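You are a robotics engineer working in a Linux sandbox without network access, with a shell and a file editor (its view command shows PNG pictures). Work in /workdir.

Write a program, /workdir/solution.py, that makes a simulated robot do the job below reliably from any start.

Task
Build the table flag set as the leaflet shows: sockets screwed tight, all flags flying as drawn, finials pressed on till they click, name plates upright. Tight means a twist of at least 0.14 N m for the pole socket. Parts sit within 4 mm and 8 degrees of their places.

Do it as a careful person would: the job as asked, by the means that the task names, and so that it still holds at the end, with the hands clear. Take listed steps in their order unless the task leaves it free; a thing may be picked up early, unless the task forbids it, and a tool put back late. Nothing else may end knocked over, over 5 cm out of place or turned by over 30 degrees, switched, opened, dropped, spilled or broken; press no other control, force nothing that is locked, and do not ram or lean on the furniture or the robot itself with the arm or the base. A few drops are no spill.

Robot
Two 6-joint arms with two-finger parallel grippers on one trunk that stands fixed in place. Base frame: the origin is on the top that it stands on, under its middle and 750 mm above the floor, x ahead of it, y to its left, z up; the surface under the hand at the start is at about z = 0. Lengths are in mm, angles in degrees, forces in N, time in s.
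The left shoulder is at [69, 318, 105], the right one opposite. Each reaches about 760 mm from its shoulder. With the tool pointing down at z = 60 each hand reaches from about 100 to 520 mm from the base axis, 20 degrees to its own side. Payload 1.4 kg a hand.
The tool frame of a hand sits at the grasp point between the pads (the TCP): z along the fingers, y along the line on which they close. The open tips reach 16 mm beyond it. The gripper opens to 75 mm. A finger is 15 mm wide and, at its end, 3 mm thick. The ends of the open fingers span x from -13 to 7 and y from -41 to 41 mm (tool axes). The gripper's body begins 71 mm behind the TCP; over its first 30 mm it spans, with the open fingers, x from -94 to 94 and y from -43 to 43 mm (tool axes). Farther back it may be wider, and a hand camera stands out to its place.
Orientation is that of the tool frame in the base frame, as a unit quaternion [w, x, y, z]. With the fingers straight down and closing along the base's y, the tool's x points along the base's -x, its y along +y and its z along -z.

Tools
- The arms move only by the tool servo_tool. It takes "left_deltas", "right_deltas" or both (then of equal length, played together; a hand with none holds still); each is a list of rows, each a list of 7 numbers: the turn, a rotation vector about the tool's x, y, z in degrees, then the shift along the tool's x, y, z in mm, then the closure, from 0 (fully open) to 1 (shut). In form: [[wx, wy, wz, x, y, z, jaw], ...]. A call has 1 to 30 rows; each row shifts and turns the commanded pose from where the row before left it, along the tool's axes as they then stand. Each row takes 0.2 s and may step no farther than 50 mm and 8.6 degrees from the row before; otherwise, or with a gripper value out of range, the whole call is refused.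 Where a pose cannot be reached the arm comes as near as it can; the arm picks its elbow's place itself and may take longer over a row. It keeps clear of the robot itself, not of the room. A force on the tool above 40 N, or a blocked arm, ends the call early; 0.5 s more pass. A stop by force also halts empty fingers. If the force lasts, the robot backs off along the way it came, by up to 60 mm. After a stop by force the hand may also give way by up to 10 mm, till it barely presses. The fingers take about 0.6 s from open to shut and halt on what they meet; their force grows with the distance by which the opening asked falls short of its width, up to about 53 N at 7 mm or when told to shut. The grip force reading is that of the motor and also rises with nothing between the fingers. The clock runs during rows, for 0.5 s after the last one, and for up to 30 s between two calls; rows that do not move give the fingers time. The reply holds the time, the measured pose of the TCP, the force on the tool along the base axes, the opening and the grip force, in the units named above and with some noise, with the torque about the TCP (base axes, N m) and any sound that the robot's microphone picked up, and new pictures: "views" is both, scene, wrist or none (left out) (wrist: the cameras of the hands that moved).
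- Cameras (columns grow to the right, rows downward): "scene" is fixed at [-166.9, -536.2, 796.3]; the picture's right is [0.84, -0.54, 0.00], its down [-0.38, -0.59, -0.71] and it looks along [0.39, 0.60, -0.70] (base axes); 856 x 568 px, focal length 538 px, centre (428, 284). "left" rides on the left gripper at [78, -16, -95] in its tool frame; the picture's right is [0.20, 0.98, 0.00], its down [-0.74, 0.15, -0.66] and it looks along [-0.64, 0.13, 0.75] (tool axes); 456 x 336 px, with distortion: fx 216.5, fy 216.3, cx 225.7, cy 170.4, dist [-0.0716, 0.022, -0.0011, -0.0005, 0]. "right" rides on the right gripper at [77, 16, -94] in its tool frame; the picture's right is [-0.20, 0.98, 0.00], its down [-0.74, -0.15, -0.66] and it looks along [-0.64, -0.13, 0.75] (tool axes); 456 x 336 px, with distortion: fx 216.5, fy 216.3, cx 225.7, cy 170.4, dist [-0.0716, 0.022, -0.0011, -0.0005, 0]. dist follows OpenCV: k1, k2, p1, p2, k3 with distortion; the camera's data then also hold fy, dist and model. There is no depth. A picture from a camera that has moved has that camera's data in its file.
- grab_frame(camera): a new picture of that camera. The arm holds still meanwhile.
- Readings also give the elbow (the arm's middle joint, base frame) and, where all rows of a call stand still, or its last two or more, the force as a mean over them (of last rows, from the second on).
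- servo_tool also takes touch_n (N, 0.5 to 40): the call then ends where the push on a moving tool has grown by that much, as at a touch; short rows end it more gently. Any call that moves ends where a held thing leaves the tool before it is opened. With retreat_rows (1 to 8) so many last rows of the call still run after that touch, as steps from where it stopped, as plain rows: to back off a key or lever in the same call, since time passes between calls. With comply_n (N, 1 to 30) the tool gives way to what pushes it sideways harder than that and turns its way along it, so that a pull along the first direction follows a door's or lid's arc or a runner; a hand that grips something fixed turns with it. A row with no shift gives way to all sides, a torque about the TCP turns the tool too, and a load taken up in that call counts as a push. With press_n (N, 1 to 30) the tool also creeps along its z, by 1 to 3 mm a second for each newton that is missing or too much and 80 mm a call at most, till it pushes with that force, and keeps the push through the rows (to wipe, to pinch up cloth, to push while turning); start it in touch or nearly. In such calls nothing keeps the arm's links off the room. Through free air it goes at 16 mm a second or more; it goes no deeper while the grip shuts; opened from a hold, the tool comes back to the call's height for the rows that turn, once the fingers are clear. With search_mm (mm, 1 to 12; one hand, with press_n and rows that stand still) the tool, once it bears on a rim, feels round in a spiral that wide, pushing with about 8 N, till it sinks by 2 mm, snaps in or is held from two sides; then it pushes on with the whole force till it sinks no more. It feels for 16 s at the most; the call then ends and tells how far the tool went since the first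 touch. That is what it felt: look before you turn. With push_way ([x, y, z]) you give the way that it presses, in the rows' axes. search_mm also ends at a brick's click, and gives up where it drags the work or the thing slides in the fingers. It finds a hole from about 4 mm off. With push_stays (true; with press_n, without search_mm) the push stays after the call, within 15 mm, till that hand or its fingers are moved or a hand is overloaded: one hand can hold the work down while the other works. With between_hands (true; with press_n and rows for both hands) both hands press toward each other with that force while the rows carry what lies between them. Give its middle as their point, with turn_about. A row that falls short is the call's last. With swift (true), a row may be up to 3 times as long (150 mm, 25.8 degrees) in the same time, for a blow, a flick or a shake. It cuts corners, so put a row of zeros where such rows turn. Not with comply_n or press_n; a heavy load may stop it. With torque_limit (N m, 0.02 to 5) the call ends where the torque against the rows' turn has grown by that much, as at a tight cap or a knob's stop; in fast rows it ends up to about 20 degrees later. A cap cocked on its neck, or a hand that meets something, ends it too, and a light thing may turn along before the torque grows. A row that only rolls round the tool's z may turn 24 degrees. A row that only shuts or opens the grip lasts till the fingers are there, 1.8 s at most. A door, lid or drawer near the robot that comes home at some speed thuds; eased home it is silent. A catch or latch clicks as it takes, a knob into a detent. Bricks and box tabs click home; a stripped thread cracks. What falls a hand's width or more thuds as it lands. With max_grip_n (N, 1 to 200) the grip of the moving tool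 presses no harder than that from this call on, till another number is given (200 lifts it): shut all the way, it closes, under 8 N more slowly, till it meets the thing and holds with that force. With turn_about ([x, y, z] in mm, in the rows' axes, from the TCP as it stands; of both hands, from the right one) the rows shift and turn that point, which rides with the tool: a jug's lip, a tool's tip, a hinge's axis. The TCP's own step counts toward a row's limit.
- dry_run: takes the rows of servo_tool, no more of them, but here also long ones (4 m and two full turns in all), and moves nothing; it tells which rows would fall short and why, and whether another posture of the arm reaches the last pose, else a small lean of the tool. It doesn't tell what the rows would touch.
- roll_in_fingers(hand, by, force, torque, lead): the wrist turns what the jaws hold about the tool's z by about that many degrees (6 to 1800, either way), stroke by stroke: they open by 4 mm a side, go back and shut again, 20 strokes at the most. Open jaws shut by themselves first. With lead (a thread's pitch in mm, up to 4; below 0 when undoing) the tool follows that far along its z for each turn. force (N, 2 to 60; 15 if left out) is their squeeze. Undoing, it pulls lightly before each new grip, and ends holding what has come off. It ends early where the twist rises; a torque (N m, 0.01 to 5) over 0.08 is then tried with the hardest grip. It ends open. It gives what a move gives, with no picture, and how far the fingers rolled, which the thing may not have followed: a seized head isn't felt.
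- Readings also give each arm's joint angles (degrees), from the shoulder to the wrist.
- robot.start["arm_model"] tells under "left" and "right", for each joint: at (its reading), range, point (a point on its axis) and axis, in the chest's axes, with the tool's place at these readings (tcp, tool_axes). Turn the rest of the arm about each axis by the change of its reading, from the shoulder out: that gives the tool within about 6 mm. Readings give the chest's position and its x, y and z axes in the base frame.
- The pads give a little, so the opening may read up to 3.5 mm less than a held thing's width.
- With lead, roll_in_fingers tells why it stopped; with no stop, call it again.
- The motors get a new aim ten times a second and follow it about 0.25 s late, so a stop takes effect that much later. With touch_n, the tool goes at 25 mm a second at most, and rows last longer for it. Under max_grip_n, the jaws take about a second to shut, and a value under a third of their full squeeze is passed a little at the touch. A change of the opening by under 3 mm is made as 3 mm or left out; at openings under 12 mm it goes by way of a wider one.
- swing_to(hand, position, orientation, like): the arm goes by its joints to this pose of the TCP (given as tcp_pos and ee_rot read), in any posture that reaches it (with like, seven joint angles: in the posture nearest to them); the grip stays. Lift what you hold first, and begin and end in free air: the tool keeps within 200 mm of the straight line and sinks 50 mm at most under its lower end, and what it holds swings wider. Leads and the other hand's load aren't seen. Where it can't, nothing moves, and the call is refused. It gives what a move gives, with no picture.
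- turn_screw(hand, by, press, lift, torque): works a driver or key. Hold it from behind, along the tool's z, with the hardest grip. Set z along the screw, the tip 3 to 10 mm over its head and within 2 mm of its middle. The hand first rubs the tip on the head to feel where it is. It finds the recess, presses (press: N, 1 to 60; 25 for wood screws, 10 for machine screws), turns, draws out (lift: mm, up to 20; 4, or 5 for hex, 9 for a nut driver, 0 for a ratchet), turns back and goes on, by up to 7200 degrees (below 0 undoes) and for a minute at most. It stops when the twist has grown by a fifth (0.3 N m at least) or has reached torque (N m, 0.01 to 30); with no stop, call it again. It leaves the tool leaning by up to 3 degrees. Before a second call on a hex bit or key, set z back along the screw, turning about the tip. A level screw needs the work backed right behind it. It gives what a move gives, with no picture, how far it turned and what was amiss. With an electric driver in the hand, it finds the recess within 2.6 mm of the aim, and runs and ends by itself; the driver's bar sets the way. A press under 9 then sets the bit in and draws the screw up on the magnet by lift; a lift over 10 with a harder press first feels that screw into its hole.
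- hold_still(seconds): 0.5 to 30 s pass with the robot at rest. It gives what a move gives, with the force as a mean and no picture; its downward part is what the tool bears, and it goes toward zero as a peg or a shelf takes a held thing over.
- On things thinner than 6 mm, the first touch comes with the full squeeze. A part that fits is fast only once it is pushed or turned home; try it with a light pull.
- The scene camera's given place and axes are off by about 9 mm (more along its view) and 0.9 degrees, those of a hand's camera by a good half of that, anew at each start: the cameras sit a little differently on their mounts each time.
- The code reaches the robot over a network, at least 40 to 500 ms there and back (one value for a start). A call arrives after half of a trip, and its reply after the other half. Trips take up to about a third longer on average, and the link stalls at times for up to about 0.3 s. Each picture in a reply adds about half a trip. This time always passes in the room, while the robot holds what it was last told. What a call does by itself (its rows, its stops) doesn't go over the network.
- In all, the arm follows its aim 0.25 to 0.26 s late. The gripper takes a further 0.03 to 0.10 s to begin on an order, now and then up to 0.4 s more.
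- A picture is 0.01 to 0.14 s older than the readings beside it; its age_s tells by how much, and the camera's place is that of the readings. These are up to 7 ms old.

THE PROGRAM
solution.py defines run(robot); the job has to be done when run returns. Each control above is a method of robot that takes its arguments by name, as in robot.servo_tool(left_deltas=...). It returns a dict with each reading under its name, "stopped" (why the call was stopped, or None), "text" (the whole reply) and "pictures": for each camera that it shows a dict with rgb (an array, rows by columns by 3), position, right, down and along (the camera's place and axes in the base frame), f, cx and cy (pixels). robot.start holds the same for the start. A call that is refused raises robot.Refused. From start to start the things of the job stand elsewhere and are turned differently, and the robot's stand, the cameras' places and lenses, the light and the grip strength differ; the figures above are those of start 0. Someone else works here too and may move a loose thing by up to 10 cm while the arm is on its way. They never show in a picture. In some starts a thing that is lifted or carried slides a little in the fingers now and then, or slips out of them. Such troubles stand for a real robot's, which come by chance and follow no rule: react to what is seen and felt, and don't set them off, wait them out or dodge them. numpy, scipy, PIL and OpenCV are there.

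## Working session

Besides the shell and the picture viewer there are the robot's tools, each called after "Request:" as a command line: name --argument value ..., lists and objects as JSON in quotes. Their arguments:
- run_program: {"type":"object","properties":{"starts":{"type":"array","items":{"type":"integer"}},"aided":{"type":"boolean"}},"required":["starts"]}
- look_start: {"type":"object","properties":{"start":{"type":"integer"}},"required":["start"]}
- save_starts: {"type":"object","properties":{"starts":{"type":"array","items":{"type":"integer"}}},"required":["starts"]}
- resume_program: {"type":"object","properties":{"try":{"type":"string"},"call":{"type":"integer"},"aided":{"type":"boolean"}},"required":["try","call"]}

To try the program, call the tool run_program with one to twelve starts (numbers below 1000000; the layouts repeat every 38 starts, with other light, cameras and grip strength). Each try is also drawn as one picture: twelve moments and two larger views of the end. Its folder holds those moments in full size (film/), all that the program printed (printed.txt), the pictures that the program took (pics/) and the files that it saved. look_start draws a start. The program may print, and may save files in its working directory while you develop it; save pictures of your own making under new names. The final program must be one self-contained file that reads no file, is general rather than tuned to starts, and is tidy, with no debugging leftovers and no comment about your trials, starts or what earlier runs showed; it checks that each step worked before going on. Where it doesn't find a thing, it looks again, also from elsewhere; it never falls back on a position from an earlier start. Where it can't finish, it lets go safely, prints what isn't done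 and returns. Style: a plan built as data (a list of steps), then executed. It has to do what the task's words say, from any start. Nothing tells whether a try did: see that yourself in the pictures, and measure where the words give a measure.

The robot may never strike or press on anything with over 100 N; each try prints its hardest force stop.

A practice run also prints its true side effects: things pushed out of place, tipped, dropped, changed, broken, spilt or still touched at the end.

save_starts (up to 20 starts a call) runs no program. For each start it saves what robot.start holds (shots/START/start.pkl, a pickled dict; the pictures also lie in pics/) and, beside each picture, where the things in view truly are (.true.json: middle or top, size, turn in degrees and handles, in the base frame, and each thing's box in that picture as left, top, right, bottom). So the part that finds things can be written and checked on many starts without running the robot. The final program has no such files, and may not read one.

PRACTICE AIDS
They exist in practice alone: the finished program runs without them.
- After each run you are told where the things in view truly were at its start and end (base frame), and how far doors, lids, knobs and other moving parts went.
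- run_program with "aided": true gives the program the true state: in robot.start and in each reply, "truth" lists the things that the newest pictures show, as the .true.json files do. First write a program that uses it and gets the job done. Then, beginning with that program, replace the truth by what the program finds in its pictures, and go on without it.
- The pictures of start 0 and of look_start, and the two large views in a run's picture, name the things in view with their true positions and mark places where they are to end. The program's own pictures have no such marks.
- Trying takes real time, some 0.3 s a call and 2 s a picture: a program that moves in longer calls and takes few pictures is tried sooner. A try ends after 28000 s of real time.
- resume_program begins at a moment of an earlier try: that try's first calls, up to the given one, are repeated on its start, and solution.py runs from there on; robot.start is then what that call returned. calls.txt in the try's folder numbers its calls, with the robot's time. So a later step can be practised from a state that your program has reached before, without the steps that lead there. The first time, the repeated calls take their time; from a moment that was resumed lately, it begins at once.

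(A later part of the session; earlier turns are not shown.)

View /workdir/v/a.png

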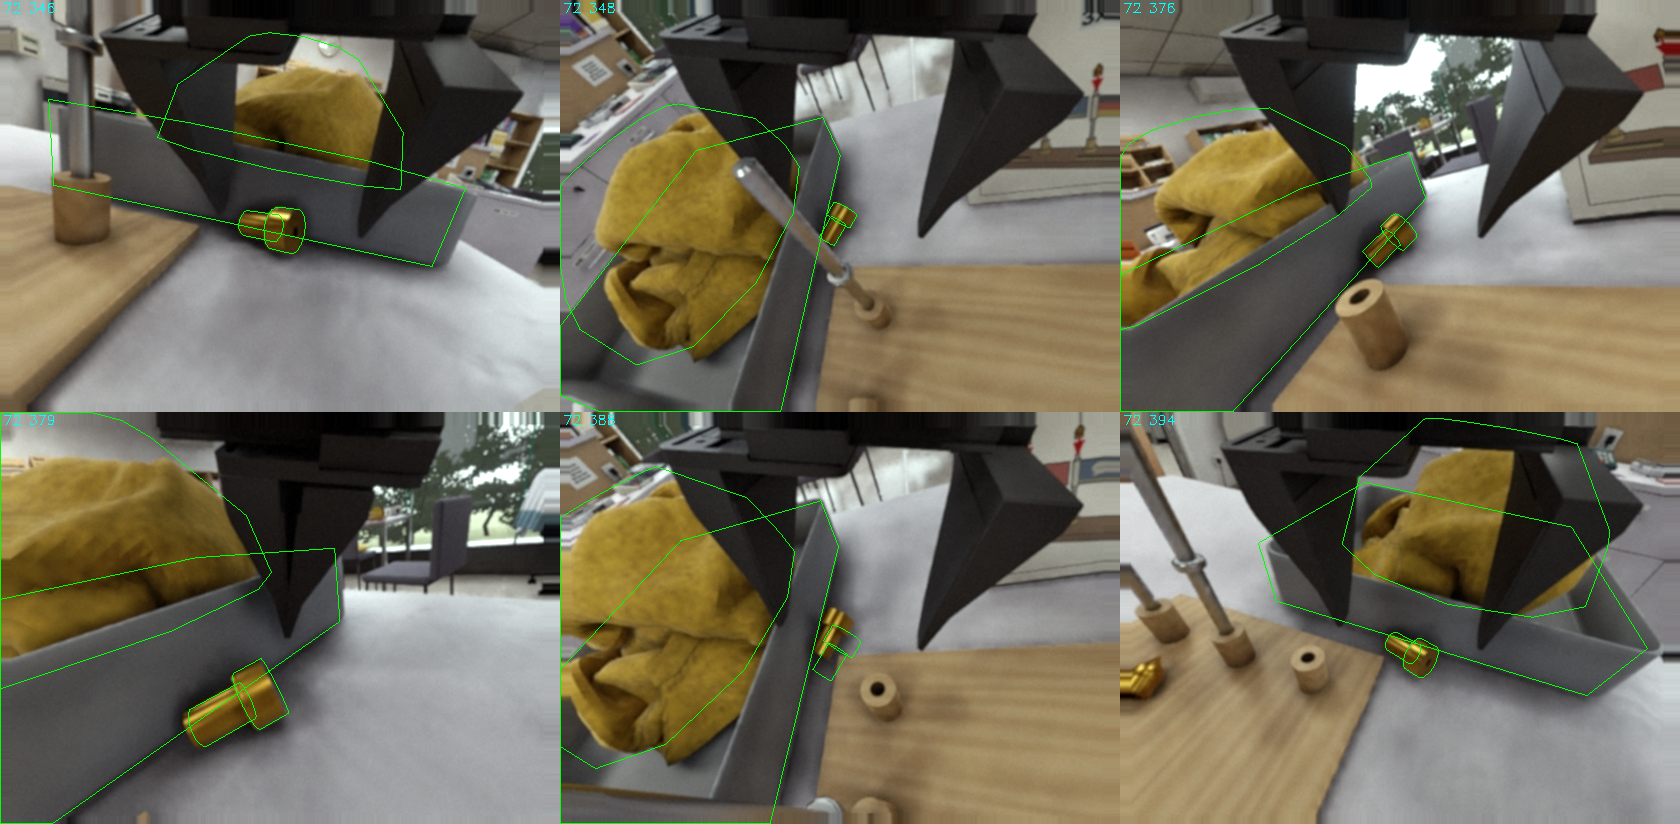

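```bash
cd /workdir && cat > t94.py <<'EOF'
from vv import *
import os,off
xs,ys,zs=np.arange(-150,151,5),np.arange(-115,116,5),np.arange(50,165,5)
P=np.column_stack(grid(xs,ys,zs)); res=[]
for run in ('041_start72','041_start63','041_start68','040_start72','041_start73','041_start75'):
    no=np.zeros(len(P)); yes=np.zeros(len(P)); cks=sorted(glob.glob(f'runs/{run}/ck_*.pkl')); cell=off.load(run,int(cks[2][-8:-4])); tr=[t for t in cell.things if t.kind.name=='laundry tray'][0]
    print(run,(inverse([t for t in cell.things if t.kind.name=='pole board'][0].pose)@tr.pose)[:2,3],heading(tr.pose)); W=carry(tr.pose,P)
    for c in calls(run):
        if c<=int(cks[0][-8:-4]): continue
        v=vload(run,c)
        if v.shows([tr.at(0,0,80)])<.5 and v.shows([tr.at(0,-80,80)])<.5 or length(v.camera[:3,3]-tr.at(0,0,80))>520: continue
        v=v.without([t for t in v.things if t.kind in PARTS]); hsv=cv2.cvtColor(np.clip(v.rgb*v.gains,0,255).astype(np.uint8),cv2.COLOR_RGB2HSV)
        m=cv2.dilate(np.uint8((hsv[...,0]>12)&(hsv[...,0]<34)&(hsv[...,1]>130))*255,np.ones((5,5),np.uint8))
        px=v.pixels(W).reshape(len(xs),-1,2); ok=(sample(v.open,px).ravel()>200)&(W[:,2]>63)&(v.camera[2,3]>66); y=sample(m,px).ravel()>128
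        no+=ok&~y; yes+=ok&y
    res.append((no,yes))
no,yes=np.sum(res,0); solid=((no<.1*(yes+no)+1)&(yes>3)).reshape(len(xs),len(ys),len(zs))
top=np.where(solid.any(2),zs[len(zs)-1-solid[...,::-1].argmax(2)],0)
print('   ',*[f'{y:4d}' for y in ys[::3]])
for i in range(0,len(xs),3): print(f'{xs[i]:4d}',*[f'{t:4d}' for t in top[i,::3]])
np.save('v/heap.npy',P[solid.ravel()])
EOF
python t94.py
```

```text
041_start72 [121.6 248.6] 0.7879461491364684
041_start63 [129.6 245.2] 0.3010575429269474
041_start68 [121.4 246.9] -0.6153140190829973
040_start72 [121.9 249.3] 0.4314085966821775
041_start73 [123.6 260.9] 1.1801692757566236
041_start75 [139.6 263.7] 0.7486667180465296
    -115 -100  -85  -70  -55  -40  -25  -10    5   20   35   50   65   80   95  110
-150    0    0    0    0    0    0    0    0    0    0    0    0    0    0    0    0
-135    0    0    0    0    0    0    0    0    0    0    0    0    0    0    0    0
-120    0    0    0    0    0    0    0    0    0    0    0    0    0    0    0    0
-105    0    0    0    0   60    0   60    0    0    0    0    0    0    0    0    0
 -90    0    0   60   65   70   75   70   65   60   60   60    0    0    0    0    0
 -75    0   60   70   75   75   75   75   70   75   70   70   65   60    0    0    0
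 -60    0   80   90  100  105  105   85   75   75   65   65   65   70   60    0    0
 -45    0   95   95  115  115  105  100   95   80   85   85    0   60    0    0    0
 -30    0  100  105  120  115  115  110  100   90   85   85  100   85   70    0    0
 -15    0  105  110  110  110  115  110  105  105   90   95   90   90   80   65    0
   0    0  105  115  115  115  115  110  105  105   95  100  100   90   75   70   60
  15    0  100  110  120  115  115  110  100  105  100   90  100   90   80   75   65
  30    0   90  105  115  115  115  105  100  120  105   85   85   85   80   70   60
  45    0   80   95  110  115  115  105  100   95   90   90   85   80   80   70   60
  60    0    0   90  105  105  110  105  100   90   90   85   90   85   85   70   60
  75    0    0   80   90  100  100  105   95   95   80   85   90   90   85   80   65
  90    0    0    0   80   90   90   95   95   85   75   85   80   85   85   75   60
 105    0    0    0    0   80   80   80   80   80   70   70   75   75   90   80   60
 120    0    0    0    0    0   60   70   70   70   60   60   60   70   85   80   80
 135    0    0    0    0    0    0   60   60   60   60   60   60   80   60   75   70
 150    0    0    0    0    0    0    0   60   60   60   60   60   60   60   60   70
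```

```bash
cd /workdir && cat src/g_planning.py && cat > t92.py <<'EOF'
import build; build.build((),'S.py')
from off import *
import sys
FL=Grips(SOCKET, 27, 36, 25, lambda x, height, tilt, depth: 3 + ((depth - 6) / 7) ** 2, [0], [7], ROUND, np.arange(-135, 136, 7.5), (6, 9.5, 12.5))
NA=Grips(SOCKET, 17.3, 25, 25, lambda x, height, tilt, depth: 3 + ((depth - 6) / 7) ** 2, [0], (22, 26, 30, 34), np.arange(0,360,7.5), np.arange(-135, 136, 7.5), (6, 9.5, 12.5))
from scipy.spatial import ConvexHull
H=np.load('v/heap.npy'); H=H[(H[:,2]>62)]; H=H[ConvexHull(H).vertices]
for ck in (344,396):
  for heap in ('old','hull','shrunk','none'):
    cell=load('041_start72',ck); s=cell.loose(SOCKET)[0]; s.pose=squared_up(s.pose); s.missed=()
    tr=cell.all(TRAY)[0]
    if heap!='old': tr.kind=Kind('t',TRAY.solids[:1]+{'hull':[Solid(H)],'shrunk':[Solid(HEAP.corners*(.8,.75,.75))],'none':[]}[heap])
    arm=cell.arms[0]; row=[]
    for grips in (SOCKET_GRIPS,SOCKET_END_GRIPS,FL,NA):
        g,c=pick_options(cell,arm,s,grips,20); row.append((len(g),round(c.min(),1) if len(g) else None))
    print(ck,heap,row)
EOF
python t92.py
```

```text
# ---------------------------------------------------------------- keeping clear

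FAR = 30.0  # clearances beyond this all count the same
TRAVEL_MARGIN = 14.0
RETREATS = ((0, 35), (40, 0), (0, 80), (40, 60), (90, 0), (0, 140), (90, 120))  # back along the fingers, and up
JOINT_WEIGHTS = np.array([1.3, 1.3, 1.1, 1, 1, 0.9])


def cheap_first(items, costs, most):
    order = np.argsort(costs)[:min(most, np.isfinite(costs).sum())]
    return items[order], costs[order]


def gap_to_things(balls, things):
    """For each set of balls (..., n, 4), the least gap to the table and the things."""
    flat = balls.reshape(-1, 4)
    gaps = np.minimum(flat[:, 2] - flat[:, 3], FAR)
    lows, highs = (flat[:, :3] - flat[:, 3:] - FAR).T.copy(), (flat[:, :3] + flat[:, 3:] + FAR).T.copy()
    low_all, high_all = lows.min(1), highs.max(1)
    for thing in things:
        low, high = thing.bounds()
        if (low < high_all).all() and (high > low_all).all():
            near = np.flatnonzero(np.all([(lows[k] < high[k]) & (highs[k] > low[k]) for k in range(3)], 0))
            if len(near):
                gaps[near] = np.minimum(gaps[near], thing.distance(flat[near, :3]) - flat[near, 3])
    return gaps.reshape(balls.shape[:-1]).min(-1)


def gap_between(some, others):
    apart = length(some[..., :, None, :3] - others[..., None, :, :3]) - some[..., :, None, 3] - others[..., None, :, 3]
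    return apart.min((-1, -2))


class Space:
    """The room that one arm has: things stand in it, and the other arm keeps still in the given posture."""

    def __init__(self, arm, things, other, other_joints, hand, skip=()):
        self.arm, self.things, self.hand = arm, things, hand
        rough = other.hand(other.width, skip)[2 * len(FINGER_BALLS) - 1:]
        self.other = np.concatenate([other.body(other_joints), moved_balls(other.frames(other_joints)[6], np.concatenate([rough, FINGER_HULL]))])

    def gaps(self, q):
        """For each posture, the least gap to what stands round the arm, and that to itself or to a posture that it must avoid."""
        q = np.atleast_2d(q)
        if len(q) > 400:
            return np.concatenate([self.gaps(part) for part in np.array_split(q, len(q) // 300 + 1)])
        frames, body = self.arm.frames(q), self.arm.body(q)
        tool, wrist = frames[:, 6], carry(inverse(self.arm.build.root), frames[:, 4, :3, 3])
        hand, guarded = moved_balls(tool, self.hand), moved_balls(tool, GUARDED_HULL)
        rough = np.concatenate([hand[:, 2 * len(FINGER_BALLS)::2], hand[:, 2 * len(FINGER_BALLS) + len(HAND_BALLS)][:, None],
                                moved_balls(tool, FINGER_HULL)], 1)
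        outer = [gap_to_things(np.concatenate([hand, body[:, 4:]], 1), self.things), gap_between(np.concatenate([rough, body[:, 6:]], 1), self.other) - 10]
        own = [gap_between(rough, body[:, :12]) - 4, gap_between(guarded, body[:, 2:3]), gap_between(guarded, GUARDED_FEET),
               gap_between(guarded, self.other[:3]) - 36, 1.5 * (q[:, 2] - 25), length(wrist[:, :2]) - 60]  # the last two: the elbow stretched, the wrist over the first joint
        shunned = [2 * (length((q - posture) * JOINT_WEIGHTS) - 10) for posture in self.arm.shunned]
        return np.column_stack([np.min(outer, 0), np.min(own + shunned, 0)])

    def clearance(self, q):
        return self.gaps(q).min(1)

    def route(self, start, goal, margin=TRAVEL_MARGIN):
        """Postures through which the arm gets from start to goal in straight lines of its joints, or None."""
        arm, ends = self.arm, np.array([start, goal])
        end_tools, end_gaps = arm.frames(ends)[:, 6], self.gaps(ends)

        def advance(a, b):
            """How far the way from one posture to another is free."""
            line = np.linspace(a, b, int(np.abs(a - b).max() / 1.6) + 3)
            for first in range(0, len(line), 24):
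                tools = arm.frames(line[first:first + 24])[:, 6]
                away = length(tools[:, None, :3, 3] - end_tools[:, :3, 3]) + 50 * length(tools[:, None, :3, Z] - end_tools[:, :3, Z])
                tight = (self.gaps(line[first:first + 24]) < np.minimum(margin, (end_gaps - 1.5 + 0.12 * away[..., None]).min(1))).any(1)
                if tight.any():
                    return line[int(0.8 * (first + tight.argmax()))]
            return b

        def grow(tree, target):
            chain = tree[length((np.array([chain[-1] for chain in tree]) - target) * JOINT_WEIGHTS).argmin()]
            longer = chain + [advance(chain[-1], target)]
            tree += [longer] * int(np.abs(longer[-1] - chain[-1]).max() > 2)
            return longer

        def shortened(chain):
            last = next((k for k in range(len(chain) - 1, 1, -1) if advance(chain[0], chain[k]) is chain[k]), 1)
            return [chain[last]] + (shortened(chain[last:]) if last < len(chain) - 1 else [])

        if advance(start, goal) is goal:
            return [goal]
        rng, trees, routes = np.random.default_rng(0), ([[start]], [[goal]]), []
        for count in range(900):
            own, other = trees[count % 2], trees[1 - count % 2]
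            root = own[rng.integers(len(own)) * (count >= 2 * len(RETREATS))][-1]
            if count < 2 * len(RETREATS) or rng.random() < 0.4:
                tool, (back, up) = arm.frames(root)[6], RETREATS[count // 2 % len(RETREATS)]
                target = arm.solve(nudge(tool, np.r_[up * UP - back * tool[:3, Z], 0, 0, 0] + rng.normal(size=6) * (count > 30) * (15, 15, 15, 8, 8, 8)))
            else:
                target = root + rng.choice([0, 0.5]) * (ends.mean(0) - root) + rng.normal(size=6) * rng.choice([8, 16, 30]) - (0, 10, 0, 5, 0, 0)
            if np.isfinite(target).all():
                one = grow(own, np.clip(target, JOINT_LOW + arm.build.zero + 3, JOINT_HIGH + arm.build.zero - 3))
                two = grow(other, one[-1])
                if two[-1] is one[-1]:
                    routes.append(shortened((one + two[-2::-1])[::1 - count % 2 * 2]))
            if len(routes) * count > 60:
                break
        if not routes and margin > 8:
            return self.route(start, goal, margin - 3.5)
        return min(routes, key=lambda stops: (length(np.diff([start] + stops, axis=0) * JOINT_WEIGHTS) + 25).sum(), default=None)
344 old [(0, None), (0, None), (2, np.float64(8.9)), (0, None)]
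344 hull [(0, None), (0, None), (2, np.float64(8.9)), (0, None)]
344 shrunk [(0, None), (0, None), (2, np.float64(8.9)), (0, None)]
344 none [(0, None), (0, None), (2, np.float64(8.9)), (0, None)]
396 old [(0, None), (0, None), (5, np.float64(6.7)), (1, np.float64(13.1))]
396 hull [(0, None), (0, None), (5, np.float64(6.7)), (0, None)]
396 shrunk [(0, None), (0, None), (5, np.float64(6.7)), (1, np.float64(13.1))]
396 none [(0, None), (0, None), (5, np.float64(6.7)), (1, np.float64(13.1))]
```

```bash
cd /workdir && ls && wc -l src/*.py
```

```text
D.py
S.py
__pycache__
al.py
ba.py
build.py
cal0.py
ck.py
cl.py
dev.py
dv.py
e1.py
e13.py
e14.py
e15.py
e16.py
e17.py
e18.py
e19.py
e2.py
e20.py
e3.py
e4.py
e5.py
e6.py
e7.py
e8.py
e9.py
ed.py
fake.py
feas.py
fit.py
kin.py
lag.py
lg.py
mon.sh
mont.py
off.py
old
ortho.py
path.py
pics
runs
seg.sh
sfm.py
shapefit.py
shots
show.py
sm.py
solution.py
src
src_036
src_037
src_040
src_041
start0
t10.py
t11.py
t12.py
t13.py
t14.py
t15.py
t16.py
t17.py
t18.py
t19.py
t20.py
t21.py
t22.py
t23.py
t24.py
t25.py
t26.py
t27.py
t28.py
t29.py
t3.py
t30.py
t31.py
t32.py
t33.py
t34.py
t35.py
t36.py
t37.py
t38.py
t39.py
t4.py
t40.py
t41.py
t42.py
t43.py
t44.py
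t45.py
t46.py
t47.py
t48.py
t49.py
t5.py
t50.py
t51.py
t52.py
t53.py
t54.py
t55.py
t56.py
t57.py
t58.py
t59.py
t6.py
t60.py
t61.py
t62.py
t63.py
t64.py
t65.py
t66.py
t67.py
t68.py
t69.py
t7.py
t70.py
t71.py
t72.py
t73.py
t74.py
t75.py
t76.py
t77.py
t78.py
t79.py
t8.py
t80.py
t81.py
t82.py
t83.py
t84.py
t85.py
t86.py
t87.py
t88.py
t89.py
t9.py
t90.py
t91.py
t92.py
t93.py
t94.py
t_finger.py
t_finger2.py
t_post.py
truth.py
tt.py
v
vp.py
vq.py
vside.py
vv.py
x1.py
x2.py
x3.py
x4.py
x5.py
xlib.py
   156 src/a_geometry.py
   159 src/b_shapes.py
    30 src/c_colours.py
   269 src/d_vision.py
   177 src/e_calibration.py
   240 src/f_arm.py
   109 src/g_planning.py
    51 src/h_parts.py
   263 src/h_search.py
   202 src/i_cell.py
   148 src/j_moves.py
    78 src/k_stock.py
   528 src/l_handling.py
   185 src/m_fitting.py
   104 src/n_sockets.py
   205 src/o_poles.py
   249 src/p_flags.py
    57 src/q_finials.py
    55 src/r_plates.py
   100 src/s_plan.py
  3365 total
```

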